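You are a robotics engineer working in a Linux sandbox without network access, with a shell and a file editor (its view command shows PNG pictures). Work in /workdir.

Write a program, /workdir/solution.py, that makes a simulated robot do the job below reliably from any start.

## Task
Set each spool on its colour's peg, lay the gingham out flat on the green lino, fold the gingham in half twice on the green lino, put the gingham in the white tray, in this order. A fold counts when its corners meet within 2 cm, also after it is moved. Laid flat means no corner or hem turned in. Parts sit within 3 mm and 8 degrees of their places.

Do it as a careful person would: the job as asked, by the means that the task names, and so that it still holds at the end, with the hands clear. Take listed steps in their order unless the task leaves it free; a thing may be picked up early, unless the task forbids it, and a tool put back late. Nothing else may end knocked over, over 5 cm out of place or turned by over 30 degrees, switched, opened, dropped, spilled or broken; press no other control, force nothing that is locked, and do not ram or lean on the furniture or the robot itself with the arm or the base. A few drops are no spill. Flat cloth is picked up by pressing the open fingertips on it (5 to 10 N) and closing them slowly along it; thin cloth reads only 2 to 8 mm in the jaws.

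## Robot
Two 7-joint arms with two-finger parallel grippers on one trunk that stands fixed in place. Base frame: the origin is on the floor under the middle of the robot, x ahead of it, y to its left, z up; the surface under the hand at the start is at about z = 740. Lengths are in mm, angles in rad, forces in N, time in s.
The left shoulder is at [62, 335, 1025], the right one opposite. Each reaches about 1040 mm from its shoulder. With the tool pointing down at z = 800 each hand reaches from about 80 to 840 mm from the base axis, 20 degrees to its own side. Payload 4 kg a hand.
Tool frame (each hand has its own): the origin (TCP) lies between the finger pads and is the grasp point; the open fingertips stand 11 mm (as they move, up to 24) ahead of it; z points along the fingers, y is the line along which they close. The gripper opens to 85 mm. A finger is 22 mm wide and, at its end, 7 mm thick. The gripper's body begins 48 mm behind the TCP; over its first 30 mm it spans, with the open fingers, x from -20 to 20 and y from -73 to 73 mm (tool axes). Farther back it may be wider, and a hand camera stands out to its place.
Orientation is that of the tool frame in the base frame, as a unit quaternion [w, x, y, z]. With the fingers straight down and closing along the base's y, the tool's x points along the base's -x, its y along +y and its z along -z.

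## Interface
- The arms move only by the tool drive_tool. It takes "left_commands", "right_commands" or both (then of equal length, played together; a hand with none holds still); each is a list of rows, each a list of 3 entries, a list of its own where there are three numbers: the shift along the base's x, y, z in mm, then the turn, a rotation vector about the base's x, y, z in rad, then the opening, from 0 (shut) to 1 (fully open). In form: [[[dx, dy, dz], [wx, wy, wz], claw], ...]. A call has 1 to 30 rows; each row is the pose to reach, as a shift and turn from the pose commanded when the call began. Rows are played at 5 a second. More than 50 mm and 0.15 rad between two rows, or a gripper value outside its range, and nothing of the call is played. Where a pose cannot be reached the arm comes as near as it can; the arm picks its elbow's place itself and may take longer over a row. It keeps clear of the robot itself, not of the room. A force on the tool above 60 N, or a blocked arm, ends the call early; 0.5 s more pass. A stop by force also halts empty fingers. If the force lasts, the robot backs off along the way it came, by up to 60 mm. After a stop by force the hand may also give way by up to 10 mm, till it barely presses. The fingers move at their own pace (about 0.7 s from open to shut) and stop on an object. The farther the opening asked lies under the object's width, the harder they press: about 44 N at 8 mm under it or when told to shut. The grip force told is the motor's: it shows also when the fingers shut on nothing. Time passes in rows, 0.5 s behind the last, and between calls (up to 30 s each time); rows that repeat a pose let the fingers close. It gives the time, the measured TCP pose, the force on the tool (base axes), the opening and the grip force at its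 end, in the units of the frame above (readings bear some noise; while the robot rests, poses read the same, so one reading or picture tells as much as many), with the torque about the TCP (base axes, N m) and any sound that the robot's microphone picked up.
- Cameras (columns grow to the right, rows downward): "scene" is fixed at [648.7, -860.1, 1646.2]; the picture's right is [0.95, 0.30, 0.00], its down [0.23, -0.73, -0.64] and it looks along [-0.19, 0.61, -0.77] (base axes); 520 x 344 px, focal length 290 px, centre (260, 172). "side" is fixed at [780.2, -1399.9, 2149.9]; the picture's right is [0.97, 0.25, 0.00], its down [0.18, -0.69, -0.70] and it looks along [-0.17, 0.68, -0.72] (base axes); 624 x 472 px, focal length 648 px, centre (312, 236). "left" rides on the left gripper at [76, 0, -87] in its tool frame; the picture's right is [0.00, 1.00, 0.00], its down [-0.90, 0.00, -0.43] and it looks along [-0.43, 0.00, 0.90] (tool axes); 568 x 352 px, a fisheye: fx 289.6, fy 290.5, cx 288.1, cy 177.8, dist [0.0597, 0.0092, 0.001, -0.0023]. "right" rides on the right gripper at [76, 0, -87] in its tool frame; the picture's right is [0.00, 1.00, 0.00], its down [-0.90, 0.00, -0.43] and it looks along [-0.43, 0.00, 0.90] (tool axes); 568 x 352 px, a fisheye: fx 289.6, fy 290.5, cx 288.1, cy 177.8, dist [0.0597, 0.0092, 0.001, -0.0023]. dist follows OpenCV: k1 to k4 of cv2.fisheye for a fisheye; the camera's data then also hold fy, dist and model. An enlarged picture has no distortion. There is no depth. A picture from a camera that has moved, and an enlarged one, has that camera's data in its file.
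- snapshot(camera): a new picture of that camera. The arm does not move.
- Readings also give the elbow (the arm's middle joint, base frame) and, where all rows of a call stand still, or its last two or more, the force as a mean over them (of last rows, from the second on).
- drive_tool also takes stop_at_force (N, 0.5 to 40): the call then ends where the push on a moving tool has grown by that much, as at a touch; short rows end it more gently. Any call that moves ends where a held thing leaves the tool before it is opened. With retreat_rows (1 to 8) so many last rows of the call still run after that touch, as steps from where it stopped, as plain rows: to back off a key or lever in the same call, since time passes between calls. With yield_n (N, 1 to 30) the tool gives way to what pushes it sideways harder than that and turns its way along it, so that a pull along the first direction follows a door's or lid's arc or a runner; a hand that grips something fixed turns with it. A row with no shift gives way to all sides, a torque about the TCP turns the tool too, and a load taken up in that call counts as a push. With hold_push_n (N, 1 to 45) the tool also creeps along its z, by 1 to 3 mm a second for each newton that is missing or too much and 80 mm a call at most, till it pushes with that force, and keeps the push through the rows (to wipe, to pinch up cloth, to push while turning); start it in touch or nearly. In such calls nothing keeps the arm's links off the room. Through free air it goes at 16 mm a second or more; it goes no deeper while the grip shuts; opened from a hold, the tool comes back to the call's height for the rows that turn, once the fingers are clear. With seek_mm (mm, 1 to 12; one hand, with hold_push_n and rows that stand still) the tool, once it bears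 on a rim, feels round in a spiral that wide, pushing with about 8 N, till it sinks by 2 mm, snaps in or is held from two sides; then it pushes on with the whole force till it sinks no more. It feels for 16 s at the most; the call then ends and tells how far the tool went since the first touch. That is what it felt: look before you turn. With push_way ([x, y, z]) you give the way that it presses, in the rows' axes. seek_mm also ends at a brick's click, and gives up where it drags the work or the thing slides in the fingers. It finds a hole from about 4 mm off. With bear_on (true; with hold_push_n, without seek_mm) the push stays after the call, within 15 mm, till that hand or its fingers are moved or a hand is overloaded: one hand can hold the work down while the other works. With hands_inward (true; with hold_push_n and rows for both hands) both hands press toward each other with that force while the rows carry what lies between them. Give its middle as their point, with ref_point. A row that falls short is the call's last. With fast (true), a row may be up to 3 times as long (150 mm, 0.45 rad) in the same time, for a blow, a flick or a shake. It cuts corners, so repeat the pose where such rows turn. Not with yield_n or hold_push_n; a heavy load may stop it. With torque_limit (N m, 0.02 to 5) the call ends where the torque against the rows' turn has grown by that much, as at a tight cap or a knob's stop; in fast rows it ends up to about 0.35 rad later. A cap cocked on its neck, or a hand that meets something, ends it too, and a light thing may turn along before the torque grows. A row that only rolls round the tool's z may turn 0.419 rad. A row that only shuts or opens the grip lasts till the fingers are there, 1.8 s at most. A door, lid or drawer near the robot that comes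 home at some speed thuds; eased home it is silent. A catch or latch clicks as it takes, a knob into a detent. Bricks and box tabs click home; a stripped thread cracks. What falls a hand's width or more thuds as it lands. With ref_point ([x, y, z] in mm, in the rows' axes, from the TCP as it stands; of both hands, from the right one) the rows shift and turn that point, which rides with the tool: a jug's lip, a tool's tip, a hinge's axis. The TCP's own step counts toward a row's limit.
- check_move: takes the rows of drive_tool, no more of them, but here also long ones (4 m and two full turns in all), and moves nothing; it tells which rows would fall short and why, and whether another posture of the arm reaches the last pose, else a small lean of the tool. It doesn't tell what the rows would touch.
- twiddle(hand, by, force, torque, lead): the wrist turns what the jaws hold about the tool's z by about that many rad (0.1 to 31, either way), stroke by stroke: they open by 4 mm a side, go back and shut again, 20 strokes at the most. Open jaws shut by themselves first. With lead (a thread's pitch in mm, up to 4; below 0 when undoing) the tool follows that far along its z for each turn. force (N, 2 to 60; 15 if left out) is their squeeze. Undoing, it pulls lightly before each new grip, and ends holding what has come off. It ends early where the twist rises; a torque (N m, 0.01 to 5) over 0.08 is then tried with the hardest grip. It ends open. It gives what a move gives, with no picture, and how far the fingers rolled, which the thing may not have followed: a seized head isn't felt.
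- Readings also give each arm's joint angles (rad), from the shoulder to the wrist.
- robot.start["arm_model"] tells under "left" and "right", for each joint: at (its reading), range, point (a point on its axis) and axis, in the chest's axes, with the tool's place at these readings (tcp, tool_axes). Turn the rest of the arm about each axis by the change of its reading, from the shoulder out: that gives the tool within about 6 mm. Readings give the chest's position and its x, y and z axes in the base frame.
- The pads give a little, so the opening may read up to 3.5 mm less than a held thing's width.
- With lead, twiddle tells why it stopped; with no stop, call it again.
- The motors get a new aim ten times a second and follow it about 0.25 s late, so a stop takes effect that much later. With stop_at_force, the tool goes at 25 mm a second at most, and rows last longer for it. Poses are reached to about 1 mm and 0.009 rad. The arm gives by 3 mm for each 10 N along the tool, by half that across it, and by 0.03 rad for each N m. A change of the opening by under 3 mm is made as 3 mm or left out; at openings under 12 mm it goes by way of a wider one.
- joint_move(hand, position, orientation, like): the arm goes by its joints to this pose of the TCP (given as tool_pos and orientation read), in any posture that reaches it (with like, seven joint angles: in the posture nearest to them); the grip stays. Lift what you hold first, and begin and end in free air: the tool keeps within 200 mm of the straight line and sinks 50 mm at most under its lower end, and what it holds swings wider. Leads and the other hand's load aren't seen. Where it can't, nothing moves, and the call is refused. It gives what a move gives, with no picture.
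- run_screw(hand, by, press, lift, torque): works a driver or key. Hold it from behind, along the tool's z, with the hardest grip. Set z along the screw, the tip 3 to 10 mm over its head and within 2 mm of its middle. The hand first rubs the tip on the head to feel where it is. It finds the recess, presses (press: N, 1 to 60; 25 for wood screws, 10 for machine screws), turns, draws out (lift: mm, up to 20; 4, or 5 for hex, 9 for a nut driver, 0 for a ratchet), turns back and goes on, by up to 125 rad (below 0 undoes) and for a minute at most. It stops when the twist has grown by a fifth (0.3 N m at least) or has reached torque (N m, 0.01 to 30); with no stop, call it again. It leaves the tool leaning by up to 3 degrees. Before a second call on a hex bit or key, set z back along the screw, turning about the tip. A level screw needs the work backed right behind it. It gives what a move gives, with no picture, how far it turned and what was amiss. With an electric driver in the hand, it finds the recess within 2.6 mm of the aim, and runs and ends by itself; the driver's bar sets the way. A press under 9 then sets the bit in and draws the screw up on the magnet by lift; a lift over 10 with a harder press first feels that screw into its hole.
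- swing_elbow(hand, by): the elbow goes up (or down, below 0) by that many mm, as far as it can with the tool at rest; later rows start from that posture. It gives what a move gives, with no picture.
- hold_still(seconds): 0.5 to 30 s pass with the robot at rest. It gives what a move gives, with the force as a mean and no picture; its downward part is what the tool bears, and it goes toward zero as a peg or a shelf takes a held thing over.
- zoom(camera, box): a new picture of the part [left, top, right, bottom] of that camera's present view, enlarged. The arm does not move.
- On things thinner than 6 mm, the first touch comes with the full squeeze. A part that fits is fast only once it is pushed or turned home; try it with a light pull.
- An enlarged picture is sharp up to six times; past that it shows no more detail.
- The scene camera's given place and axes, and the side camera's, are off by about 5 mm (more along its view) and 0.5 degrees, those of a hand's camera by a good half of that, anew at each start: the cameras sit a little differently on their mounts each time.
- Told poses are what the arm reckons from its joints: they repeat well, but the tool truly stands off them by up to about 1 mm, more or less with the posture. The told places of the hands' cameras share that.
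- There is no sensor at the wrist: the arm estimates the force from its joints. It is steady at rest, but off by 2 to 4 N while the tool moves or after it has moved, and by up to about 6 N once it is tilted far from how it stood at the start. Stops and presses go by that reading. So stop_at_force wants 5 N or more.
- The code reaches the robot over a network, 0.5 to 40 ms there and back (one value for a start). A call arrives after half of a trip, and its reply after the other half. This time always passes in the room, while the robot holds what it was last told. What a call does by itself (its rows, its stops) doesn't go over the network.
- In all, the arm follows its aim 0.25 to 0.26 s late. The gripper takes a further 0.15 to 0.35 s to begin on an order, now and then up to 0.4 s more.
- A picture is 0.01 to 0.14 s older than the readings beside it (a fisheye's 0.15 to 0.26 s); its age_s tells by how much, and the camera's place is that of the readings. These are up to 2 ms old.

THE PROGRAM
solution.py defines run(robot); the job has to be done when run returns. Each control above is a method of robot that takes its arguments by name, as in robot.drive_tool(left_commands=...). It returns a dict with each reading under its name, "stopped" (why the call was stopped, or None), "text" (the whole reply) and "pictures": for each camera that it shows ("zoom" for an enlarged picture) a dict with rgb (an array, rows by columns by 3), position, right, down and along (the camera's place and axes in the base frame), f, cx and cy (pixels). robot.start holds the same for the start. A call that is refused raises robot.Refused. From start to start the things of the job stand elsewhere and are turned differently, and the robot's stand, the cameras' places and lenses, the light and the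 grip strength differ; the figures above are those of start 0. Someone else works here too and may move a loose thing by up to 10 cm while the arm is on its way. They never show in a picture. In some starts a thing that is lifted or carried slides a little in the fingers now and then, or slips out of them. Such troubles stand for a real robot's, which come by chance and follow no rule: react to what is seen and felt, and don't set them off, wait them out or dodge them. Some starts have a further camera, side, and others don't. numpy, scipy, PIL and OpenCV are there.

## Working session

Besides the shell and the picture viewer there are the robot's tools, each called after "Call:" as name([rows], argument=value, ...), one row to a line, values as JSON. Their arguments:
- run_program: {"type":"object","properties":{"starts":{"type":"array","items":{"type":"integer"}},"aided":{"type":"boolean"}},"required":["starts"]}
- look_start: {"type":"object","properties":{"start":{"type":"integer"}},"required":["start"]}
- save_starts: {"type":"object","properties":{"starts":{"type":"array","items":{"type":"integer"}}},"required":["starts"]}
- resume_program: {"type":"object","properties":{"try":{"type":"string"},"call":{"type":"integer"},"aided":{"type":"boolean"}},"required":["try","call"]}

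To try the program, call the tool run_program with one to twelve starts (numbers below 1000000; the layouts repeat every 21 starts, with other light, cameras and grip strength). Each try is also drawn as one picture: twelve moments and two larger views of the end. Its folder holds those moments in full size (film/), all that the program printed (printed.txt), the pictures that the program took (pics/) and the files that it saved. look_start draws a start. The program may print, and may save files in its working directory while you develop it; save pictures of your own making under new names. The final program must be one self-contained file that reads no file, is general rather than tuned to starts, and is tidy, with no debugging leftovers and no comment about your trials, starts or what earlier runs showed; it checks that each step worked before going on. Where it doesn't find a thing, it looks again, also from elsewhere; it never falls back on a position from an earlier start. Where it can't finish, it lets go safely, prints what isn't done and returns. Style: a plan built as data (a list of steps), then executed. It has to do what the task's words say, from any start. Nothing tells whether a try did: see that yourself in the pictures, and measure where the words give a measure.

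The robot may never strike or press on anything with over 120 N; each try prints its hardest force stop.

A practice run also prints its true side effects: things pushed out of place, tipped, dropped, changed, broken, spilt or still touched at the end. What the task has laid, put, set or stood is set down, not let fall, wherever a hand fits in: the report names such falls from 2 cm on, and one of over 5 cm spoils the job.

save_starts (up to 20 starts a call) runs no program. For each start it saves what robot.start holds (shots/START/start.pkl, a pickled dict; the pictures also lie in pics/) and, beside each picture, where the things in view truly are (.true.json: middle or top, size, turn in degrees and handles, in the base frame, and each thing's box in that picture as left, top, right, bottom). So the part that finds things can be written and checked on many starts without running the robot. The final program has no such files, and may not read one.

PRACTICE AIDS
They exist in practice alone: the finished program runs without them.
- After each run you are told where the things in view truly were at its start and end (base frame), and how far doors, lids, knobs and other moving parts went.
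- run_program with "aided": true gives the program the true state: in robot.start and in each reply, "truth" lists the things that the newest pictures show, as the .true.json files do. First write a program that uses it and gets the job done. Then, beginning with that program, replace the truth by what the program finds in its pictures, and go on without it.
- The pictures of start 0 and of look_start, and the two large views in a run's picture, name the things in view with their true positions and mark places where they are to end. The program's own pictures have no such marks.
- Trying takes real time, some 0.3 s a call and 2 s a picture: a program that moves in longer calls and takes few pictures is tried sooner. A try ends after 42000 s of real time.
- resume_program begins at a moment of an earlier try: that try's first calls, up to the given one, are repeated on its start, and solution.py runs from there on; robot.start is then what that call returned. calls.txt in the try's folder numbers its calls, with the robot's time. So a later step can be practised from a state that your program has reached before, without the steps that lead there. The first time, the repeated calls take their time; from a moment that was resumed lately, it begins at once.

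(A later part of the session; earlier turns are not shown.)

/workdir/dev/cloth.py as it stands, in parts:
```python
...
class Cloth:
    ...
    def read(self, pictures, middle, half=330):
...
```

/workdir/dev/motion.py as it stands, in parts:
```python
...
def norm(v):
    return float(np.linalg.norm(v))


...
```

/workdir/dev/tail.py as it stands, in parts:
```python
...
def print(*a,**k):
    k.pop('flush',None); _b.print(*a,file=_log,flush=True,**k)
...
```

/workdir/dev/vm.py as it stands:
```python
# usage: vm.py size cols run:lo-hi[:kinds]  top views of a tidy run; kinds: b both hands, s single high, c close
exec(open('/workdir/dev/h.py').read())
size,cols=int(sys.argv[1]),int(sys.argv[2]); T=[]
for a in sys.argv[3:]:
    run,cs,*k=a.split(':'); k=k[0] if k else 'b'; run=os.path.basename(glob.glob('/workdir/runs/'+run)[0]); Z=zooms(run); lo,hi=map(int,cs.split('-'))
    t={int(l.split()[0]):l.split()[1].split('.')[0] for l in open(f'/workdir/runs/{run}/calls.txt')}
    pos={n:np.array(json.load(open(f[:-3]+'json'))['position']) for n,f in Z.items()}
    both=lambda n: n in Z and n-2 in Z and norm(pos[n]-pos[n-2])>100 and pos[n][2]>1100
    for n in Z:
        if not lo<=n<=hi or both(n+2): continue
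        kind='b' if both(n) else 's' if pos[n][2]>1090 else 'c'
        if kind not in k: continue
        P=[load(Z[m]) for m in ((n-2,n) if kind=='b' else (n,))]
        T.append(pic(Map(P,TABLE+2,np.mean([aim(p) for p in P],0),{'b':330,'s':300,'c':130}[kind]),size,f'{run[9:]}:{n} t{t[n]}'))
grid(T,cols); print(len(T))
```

```bash
cd /workdir && f=$(grep -l "  next" runs/2[0-9][0-9]_*/log.txt | tail -1); echo $f; grep -n -A9 "  next" $f | head -16 | cut -c1-170; grep -l "  next" runs/*/log.txt | wc -l; sed -n '60,200p' dev/bench.py
```

```text
runs/244_start228/log.txt
26:  next [388.1  -5.3] 0.64 308
27-[192 t317]  close [([388, -10], 0.52, 80)] 
28-[196 t329] pinched l[675, 108, 801] w7.2 r[434, 0, 791] w3.2 [[452, -206, 741], [575, -96, 741], [661, 76, 741], [444, -74, 745]] 0.34
29-[198 t331] released r[433, 0, 791] w2.9 [[452, -207, 741], [573, -95, 741], [662, 75, 741], [442, -79, 745]] 0.36
30-[202 t348] trailed r[676, -252, 799] w2.9 [[564, -73, 741], [430, -25, 741], [494, -11, 741], [696, -190, 741]] 0.34
31-[205 t353] see [([380, -166], 0.8, 149), ([427, -25], 0.62, 3), ([642, -143], 0.1, 73)] 0.34
32:  next [427.3 -24.7] 0.62 336
33-[208 t358]  close [([381, -166], 0.76, 150)] 
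34-[212 t369] pinched l[429, -70, 790] w2.9 r[675, -252, 800] w2.9 [[566, -71, 741], [430, -34, 754], [485, -15, 741], [696, -191, 741]] 0.33
35-  stretch 411 3.5
36-[214 t377] taut l[205, 108, 1126] w3.2 r[205, -302, 1126] w3.6 [[218, -133, 898], [199, 125, 1066], [232, -35, 1006], [254, -285, 1051]] 0.23
37-[215 t383] laid l[671, 125, 798] w2.9 r[672, -276, 799] w3.2 [[504, -105, 741], [672, 159, 756], [626, -11, 742], [690, -245, 741]] 0.34
38-[217 t385] released l[672, 128, 798] w2.9 [[511, -90, 741], [666, 166, 777], [617, 31, 741], [741, -174, 741]] 0.38
39-[220 t389] see [([506, -88], 0.83, 6), ([600, 71], 0.08, 43)] 0.38
40:  next [505.6 -88. ] 0.83 273
41-[223 t394]  close [([508, -89], 0.82, 3)] 
81
    def is_late(self):
        return self.arms.last["clock"] - self.robot.start["clock"] > TIME_ALLOWED

    def move(self, paths, **options):
        if not self.arms.move(paths, **options):
            raise Trouble(self.arms.last["stopped"] or "a pose is out of reach")

    def go(self, hand, *poses, **options):
        self.move({hand: poses}, **options)

    def travel(self, hand, goal, height=CLEAR_Z):
        """Goes to the goal by a way that stays over what is on the table."""
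        now = self.arms.pose(hand)
        rise, fall = (pose.but(p=at(pose.p, max(pose.p[2], height))) for pose in (now, goal))
        steps = [rise] if now.p[2] < height - 5 else []
        steps += [within_reach(hand, rise.blend(fall, t)) for t in (0.25, 0.5, 0.75)] + [fall]
        if goal.p[2] < height:
            steps += [fall.blend(goal, t) for t in (0.4, 0.7, 0.88, 1)]
        self.go(hand, *steps)

    def travel_both(self, goals):
        """Takes the hands to their goals together, over what is on the table."""
        paths = {}
        for hand, goal in goals.items():
            rise, fall = (pose.but(p=at(pose.p, max(pose.p[2], CLEAR_Z))) for pose in (self.arms.pose(hand), goal))
            paths[hand] = [within_reach(hand, rise.blend(fall, t)) for t in (0, 0.25, 0.5, 0.75)]
            paths[hand] += [fall, fall.blend(goal, 0.5), fall.blend(goal, 0.85), goal]
        self.move(paths)

    def picture(self, hand, box=ABOVE_FINGERS):
        self.arms.rest()
        shot = self.robot.zoom(camera=hand, box=list(box))["pictures"]["zoom"]
        if hand not in self.gains:
            self.gains[hand] = white_balance(shot["rgb"])
        return Picture(shot, self.offsets[hand], self.gains[hand], self.arms.asked[hand] == 0)

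    def look(self, hand, xy, height, yaw=None, box=ABOVE_FINGERS, slant=np.zeros(2)):
        self.travel(hand, eye_pose(hand, xy, height, yaw, slant))
        return self.picture(hand, box)

    def park(self, hand):
        """Takes the hand out of the other one's way."""
        if norm(self.arms.pose(hand).p - parked(hand).p) > 20:
            self.travel(hand, parked(hand))

    def lift_clear(self, hand):
        """Raises the hand well over everything on the table, its fingers pointing down."""
        now = self.arms.pose(hand)
        if now.p[2] < TABLE + 240:
            first = now.but(p=now.p + 45 * UP, lean=now.lean * min(1, 0.8 / max(norm(now.lean), 0.1)))
            first = first.shifted([max(285 - norm(to_wrist(hand, first)), 0), 0, 0])
            middle = mid_yaw(hand, now.p)
            high = Pose(at(first.p, TABLE + 260), np.clip(now.yaw, middle - 2, middle + 2), width=now.width)
            self.arms.go(hand, first, reachable(hand, within_reach(hand, high)))

    def swing_to(self, hand, pose, posture=HOME_POSTURE):
        """Goes by the joints to this pose high over the table, in about that posture."""
        self.lift_clear(hand)
        x, y, z, w = Rotation.from_matrix(pose.axes).as_quat()
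        for _ in range(2):
            with contextlib.suppress(self.robot.Refused):
                self.arms.last = self.robot.joint_move(hand=hand, position=pose.p.tolist(), orientation=[w, x, y, z],
                                                       like=posture)
                return
            print(stamp(), "REFUSED", hand, pose.p)  # dev
            self.arms.go(hand, pose)

    def go_home(self):
        for hand in HANDS:
            self.lift_clear(hand)
        for hand in sorted(HANDS, key=lambda h: self.arms.pose(h).p[0]):
            self.swing_to(hand, parked(hand))

    def untwist(self):
        """Goes home if an arm has worked itself into a twisted posture."""
        for hand in HANDS:
            _, shoulder, upper_arm, _, forearm, wrist, _ = self.arms.last[hand + "_joint angles"]
            if max(abs(upper_arm), abs(forearm)) > 1.2 or wrist < 0 or shoulder < -0.45:
                print(stamp(), "untwist", hand, self.arms.last[hand + "_joint angles"])  # dev
                return self.go_home()

    def look_with_both(self, places, height):
        """A wide picture from each hand, the cameras on the inner side."""
        self.travel_both({hand: eye_pose(hand, xy, height, np.pi / 2 + np.pi * (hand == "right"))
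                          for hand, xy in zip(HANDS, places)})
        return [self.picture(hand, WIDE) for hand in HANDS]

    def survey(self):
        """Looks the whole table over and finds the lino."""
        self.map_table(self.look_with_both(((530, 330), (530, -230)), 500) +
                       self.look_with_both(((530, 50), (530, -510)), 500))

    def get_ready(self):
        self.go_home()
        self.survey()
        self.calibrate()

    def calibrate(self):
        """Measures where the hands' cameras sit, against bare lino."""
        for hand in HANDS:
            self.park(other(hand))
            reach = np.linalg.norm(self.table.xy - SHOULDER[hand][:2], axis=-1)
            aim = self.free_place(self.table, (480, 0), (reach < 570) & (self.table.xy[..., 0] > 380)) + [60, 0]
            self.travel(hand, Pose(at(aim, TABLE + 130), easy_yaw(hand, aim, np.pi, 2 * np.pi)))
            self.offsets[hand] = camera_offset(self.picture(hand, FINGERTIPS))
        for hand, picture in zip(itertools.cycle(HANDS), self.overview):
            picture.eye = picture.eye + self.offsets[hand] @ picture.axes
        self.map_table(self.overview)
        self.park("right")

    def map_table(self, pictures):
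        self.overview, self.table = pictures, Map(pictures, TABLE, (540, -85), np.array([400, 640]), 2.0)
        view = self.table
        patches = [patch for patch in view.outlines(view.grown(view.grown(view.lino, -8), 8)) if area(patch) > 60 ** 2]
        if not patches or area(patches[0]) < 300 ** 2:
            raise Trouble("the green lino is not in sight")
        self.lino = view.filled(cv2.boxPoints(cv2.minAreaRect(np.vstack(patches).astype(np.float32))))

    def on_lino(self, xy, margin=0.0):
        return self.table.at(self.table.grown(self.lino, margin), xy) > 0.5

    def free_place(self, view, near, allowed, ignored=False):
        """A place on the lino with plenty of room round it, drawn toward near."""
        bare = view.grown(view.grown(view.lino | ignored, 3), -3) & self.on_lino(view.xy)
        merit = np.minimum(view.distance(~bare), 130) - 0.15 * np.linalg.norm(view.xy - near, axis=-1)
        return view.xy[np.unravel_index(np.where(allowed, merit, -1e4).argmax(), merit.shape)]


def within_reach(hand, pose):
    """The pose, raised if that takes the wrist far enough from the shoulder."""
    wrist = to_wrist(hand, pose)
    return pose.shifted(UP * max(np.sqrt(max(275 ** 2 - wrist[:2] @ wrist[:2], 0)) - wrist[2], 0) * (norm(wrist) < 275))
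```

```bash
cd /workdir && cat > dev/t32.py <<'E'
import glob,re,json,numpy as np,collections
rows=[]
for f in sorted(glob.glob('/workdir/runs/*/log.txt')):
    if int(f.split('/')[3][:3])<185: continue
    L=open(f).read().split('\n'); prev=None
    for i,l in enumerate(L):
        if ' trailed ' in l: prev='T'
        if ' laid ' in l: prev='S'
        if l.startswith('  next'):
            q,d=map(float,l.split()[-2:]); P=T=None
            for m in L[i+1:i+10]:
                if m.startswith('  next') or 'looking again' in m: break
                if ' pinched ' in m and P is None: P=m
                if (' laid ' in m or ' trailed ' in m) and P: T=m; break
            if not T or '[[' not in T: continue
            xy=np.array([float(x) for x in re.findall(r'-?\d+\.?\d*',l)[:2]])
            H={h:(np.array(json.loads(p)),float(w)) for h,p,w in re.findall(r' ([lr])(\[[^\]]*\]) w([\d.]+)',P)}
            if len(H)<2: continue
            free=min(H,key=lambda h:np.linalg.norm(H[h][0][:2]-xy)); hold='lr'[free=='l']
            H2={h:(np.array(json.loads(p)),float(w)) for h,p,w in re.findall(r' ([lr])(\[[^\]]*\]) w([\d.]+)',T)}
            C=np.array(json.loads(T[T.index('[['):T.index(']]')+2])); op=float(T.split()[-1])
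            if free not in H2: continue
            n=lambda h:int((np.linalg.norm(C[:,:2]-H2[h][0][:2],axis=1)<105).sum()) if h in H2 else -1
            gap=round(np.linalg.norm(H2['l'][0]-H2['r'][0])) if len(H2)>1 else 0
            rows.append((prev,gap,H[free][1],H[hold][1],n(free),n(hold),op,q,int(d)))
print(len(rows))
for k in 'TS':
    print(k,'gap wfree whold nfree nhold open q d'); print('; '.join(' '.join(map(str,r[1:])) for r in sorted(set(rows),key=lambda r:r[6]) if r[0]==k and r[1]))
E
python3 dev/t32.py
```

```text
161
T gap wfree whold nfree nhold open q d
435 2.9 3.6 1 1 0.33 0.8 400; 401 2.9 2.9 1 1 0.34 0.62 336; 387 2.9 2.9 1 1 0.35 0.01 339; 439 2.9 2.6 1 1 0.37 0.08 436; 264 2.3 3.2 1 2 0.37 0.24 270; 440 2.8 2.8 1 1 0.37 0.8 467; 420 3.7 4.4 1 1 0.37 0.7 402; 439 2.8 2.3 1 1 0.38 0.8 457; 439 2.2 2.2 1 1 0.39 0.62 454; 413 2.9 2.9 1 1 0.39 0.8 399; 402 2.8 2.8 1 1 0.39 0.08 379; 402 2.9 2.5 1 1 0.39 0.68 376; 425 2.3 2.3 1 1 0.4 0.01 435; 421 2.9 1.9 1 1 0.4 0.77 404; 359 2.4 2.4 1 1 0.4 0.79 342; 301 3.6 3.6 2 1 0.4 0.6 335; 433 2.9 2.3 1 1 0.4 0.39 420; 441 2.7 2.4 1 1 0.41 0.72 423; 195 4.4 2.7 1 2 0.41 0.07 239; 403 4.4 2.1 1 1 0.41 0.14 378; 427 3.7 3.0 1 1 0.41 0.6 431; 254 3.9 2.3 1 1 0.41 0.16 287; 439 3.2 2.8 1 1 0.41 0.77 440; 439 9.1 2.7 1 1 0.41 0.79 433; 439 2.4 2.4 1 1 0.42 0.68 427; 440 2.4 2.0 1 1 0.42 0.81 466; 437 2.7 2.7 1 1 0.42 0.05 438; 436 2.4 2.7 1 1 0.42 0.77 421; 434 3.8 2.8 1 1 0.42 0.0 425; 438 2.8 3.2 1 1 0.42 0.83 437; 437 2.8 2.8 1 1 0.42 0.71 445; 435 2.3 2.9 1 1 0.43 0.43 391; 436 3.5 2.7 1 1 0.43 0.81 436; 264 4.8 2.3 0 0 0.43 0.8 310; 438 2.7 3.1 1 1 0.43 0.81 444; 436 2.8 2.8 1 1 0.43 0.49 375; 336 2.7 3.5 1 1 0.43 0.8 355; 438 2.9 2.9 1 1 0.43 0.71 422; 437 2.3 2.9 1 1 0.43 0.64 450; 427 2.9 2.9 1 1 0.43 0.02 412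; 434 2.3 2.3 1 1 0.43 0.0 444; 398 3.8 4.9 1 1 0.44 0.19 400; 437 2.8 6.7 1 1 0.44 0.64 460; 440 3.2 2.7 1 1 0.44 0.59 441; 439 2.3 2.3 1 1 0.44 0.72 417; 440 2.8 2.8 1 1 0.44 0.06 447; 440 2.5 2.5 1 1 0.45 0.78 427; 436 2.1 2.3 1 1 0.46 0.0 448; 439 2.4 2.4 1 1 0.46 0.75 444; 411 1.5 3.2 1 1 0.47 0.11 421; 439 2.4 1.9 1 1 0.47 0.67 390; 438 2.7 2.7 1 1 0.47 0.24 392; 440 2.9 2.3 1 1 0.47 0.59 447; 235 2.4 2.9 0 1 0.48 0.46 201; 439 2.8 2.8 1 1 0.48 0.6 418; 340 2.2 2.2 0 1 0.49 0.18 285; 343 2.7 2.7 0 1 0.49 0.83 315; 339 4.4 2.3 1 1 0.5 0.02 345; 437 3.1 2.7 1 1 0.5 0.0 438; 334 2.0 2.9 0 1 0.51 0.06 368; 211 2.3 3.9 1 1 0.53 0.25 256; 441 2.7 2.4 1 1 0.53 0.79 449; 335 2.8 3.2 1 0 0.54 0.52 351; 297 2.1 2.3 1 1 0.55 0.25 334; 253 4.4 2.8 1 0 0.56 0.47 287; 305 2.3 2.8 1 1 0.6 0.43 337; 340 2.1 2.8 1 1 0.6 0.04 372; 317 3.5 2.9 1 1 0.62 0.04 341; 159 2.9 3.2 1 1 0.63 0.06 213; 294 3.6 2.2 1 1 0.64 0.04 318; 316 3.1 2.7 1 1 0.64 0.04 354; 269 3.6 2.4 1 1 0.66 0.11 309; 300 3.7 2.8 1 1 0.66 0.31 344; 278 3.2 2.4 1 1 0.67 0.01 310; 278 3.5 2.9 1 1 0.74 0.24 322; 313 3.1 2.7 1 1 0.75 0.3 343; 311 3.1 2.4 1 1 0.77 0.33 349; 260 2.4 1.2 1 1 0.81 0.28 307; 276 2.3 2.3 1 1 0.83 0.01 287; 252 2.4 1.7 1 1 0.86 0.56 276; 250 2.3 2.8 1 1 0.87 0.73 286; 260 2.4 3.5 1 1 0.92 0.0 310
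S gap wfree whold nfree nhold open q d
307 2.8 2.8 2 1 0.3 0.01 325; 399 3.8 3.2 1 1 0.32 0.06 388; 283 3.6 2.9 2 1 0.32 0.84 307; 288 3.2 2.3 2 1 0.33 0.74 322; 384 4.5 2.6 1 1 0.33 0.07 396; 378 1.9 3.5 1 1 0.35 0.02 404; 422 2.7 3.2 1 1 0.36 0.1 415; 435 3.6 1.5 1 1 0.36 0.13 412; 255 3.7 2.8 2 1 0.36 0.23 279; 418 2.1 1.6 1 1 0.36 0.01 434; 420 2.6 2.9 1 1 0.37 0.01 428; 258 4.8 2.9 2 1 0.37 0.57 287; 272 3.2 2.9 2 1 0.37 0.3 292; 438 1.6 2.8 1 1 0.39 0.09 428; 261 4.1 2.4 2 1 0.39 0.82 292; 263 3.2 2.5 2 1 0.4 0.46 299; 275 2.9 2.9 2 1 0.41 0.8 320; 401 2.8 3.8 1 1 0.42 0.29 408; 437 2.9 2.3 1 1 0.44 0.07 436; 272 2.7 2.4 1 1 0.49 0.82 296; 436 2.4 3.1 1 1 0.51 0.06 424; 256 2.7 2.4 1 1 0.57 0.82 258; 277 3.1 2.9 1 1 0.57 0.78 288; 288 2.3 2.7 1 1 0.61 0.81 279; 254 2.0 3.6 1 1 0.64 0.77 258; 225 2.9 2.9 1 1 0.68 0.46 273; 245 2.9 3.6 1 1 0.69 0.82 300; 298 2.9 2.3 1 1 0.7 0.68 321; 286 2.8 3.5 1 1 0.72 0.0 281; 270 2.3 2.8 1 1 0.72 0.78 311; 274 2.7 2.7 1 1 0.73 0.82 301; 265 3.0 3.7 1 1 0.74 0.26 289; 281 2.4 2.7 1 1 0.75 0.81 305; 278 2.9 2.9 1 1 0.76 0.83 273; 271 3.0 2.3 1 1 0.76 0.19 292; 272 2.3 2.1 1 1 0.77 0.03 277; 290 2.4 2.4 1 1 0.77 0.59 330; 223 2.3 2.9 1 1 0.78 0.77 238; 286 2.0 2.9 1 1 0.78 0.03 306; 280 2.4 2.7 1 1 0.78 0.84 319; 273 2.4 2.4 1 1 0.79 0.72 318; 274 2.9 2.9 1 1 0.8 0.83 330; 272 2.8 2.8 1 1 0.8 0.83 324; 290 2.8 2.8 1 1 0.8 0.83 332; 246 9.2 2.4 1 1 0.8 0.25 263; 275 3.2 2.4 1 1 0.8 0.77 333; 289 2.7 2.4 1 1 0.8 0.79 339; 266 1.9 2.4 1 1 0.81 0.41 311; 297 2.4 3.2 1 1 0.81 0.0 273; 239 2.8 2.8 1 1 0.82 0.8 279; 292 2.5 2.9 1 1 0.82 0.84 340; 272 2.3 2.8 1 1 0.83 0.78 285; 241 3.0 2.2 1 1 0.83 0.78 273; 238 2.7 2.7 1 1 0.85 0.8 270
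```

```bash
cd /workdir && python3 dev/vm.py 210 9 '249_start289:745-956:c' '249_start286:488-570:c'; sed -n '489,524p' runs/249_start286/calls.txt | awk '{printf "%s:%s:%s ",$1,$2,substr($4,1,2)}'
```

```text
32
489:942.8:dr 490:943.8:ho 491:943.9:zo 492:947.0:dr 493:948.3:dr 494:949.1:dr 495:950.4:dr 496:951.9:dr 497:953.0:dr 498:953.9:jo 499:957.6:jo 500:962.1:dr 501:963.1:ho 502:963.1:zo 503:964.1:ho 504:964.1:zo 505:968.1:dr 506:971.0:dr 507:972.0:ho 508:972.0:zo 509:975.2:dr 510:976.2:ho 511:976.2:zo 512:978.7:dr 513:980.0:dr 514:980.9:dr 515:982.2:dr 516:983.8:dr 517:985.1:dr 518:986.6:jo 519:990.2:jo 520:994.7:dr 521:995.7:ho 522:995.7:zo 523:996.7:ho 524:996.7:zo 
```

View /workdir/view/m.png

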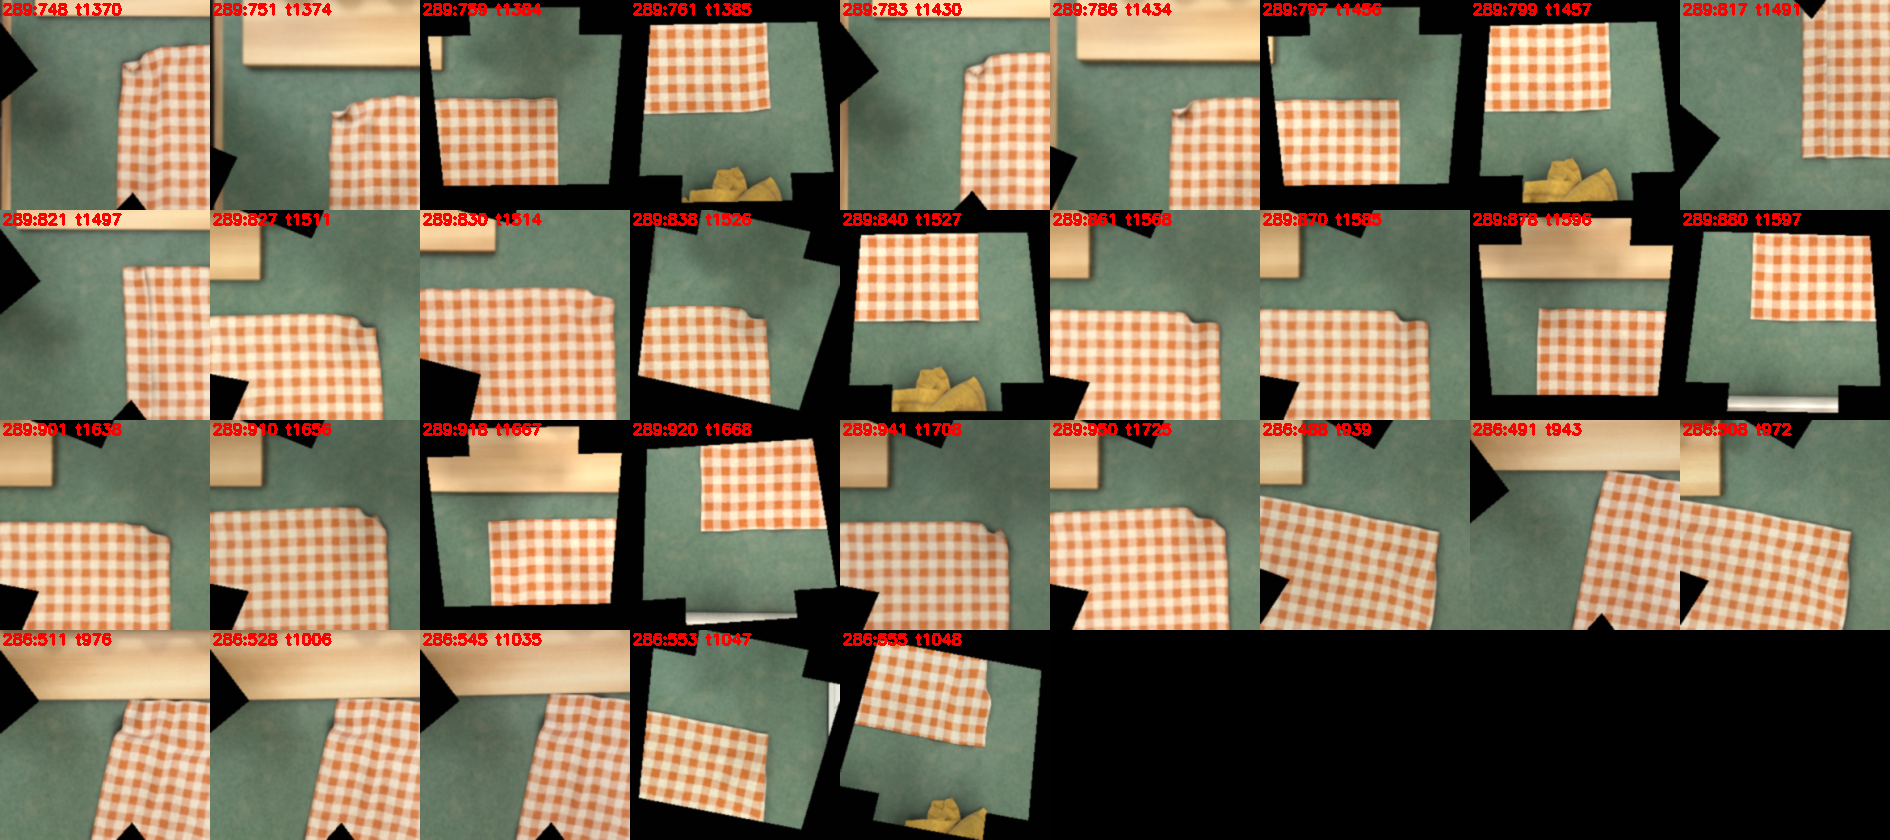

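```bash
cd /workdir && python3 dev/vm.py 200 9 '249_start289:523-680:c' '249_start285:564-822:c'
```

```text
49
```

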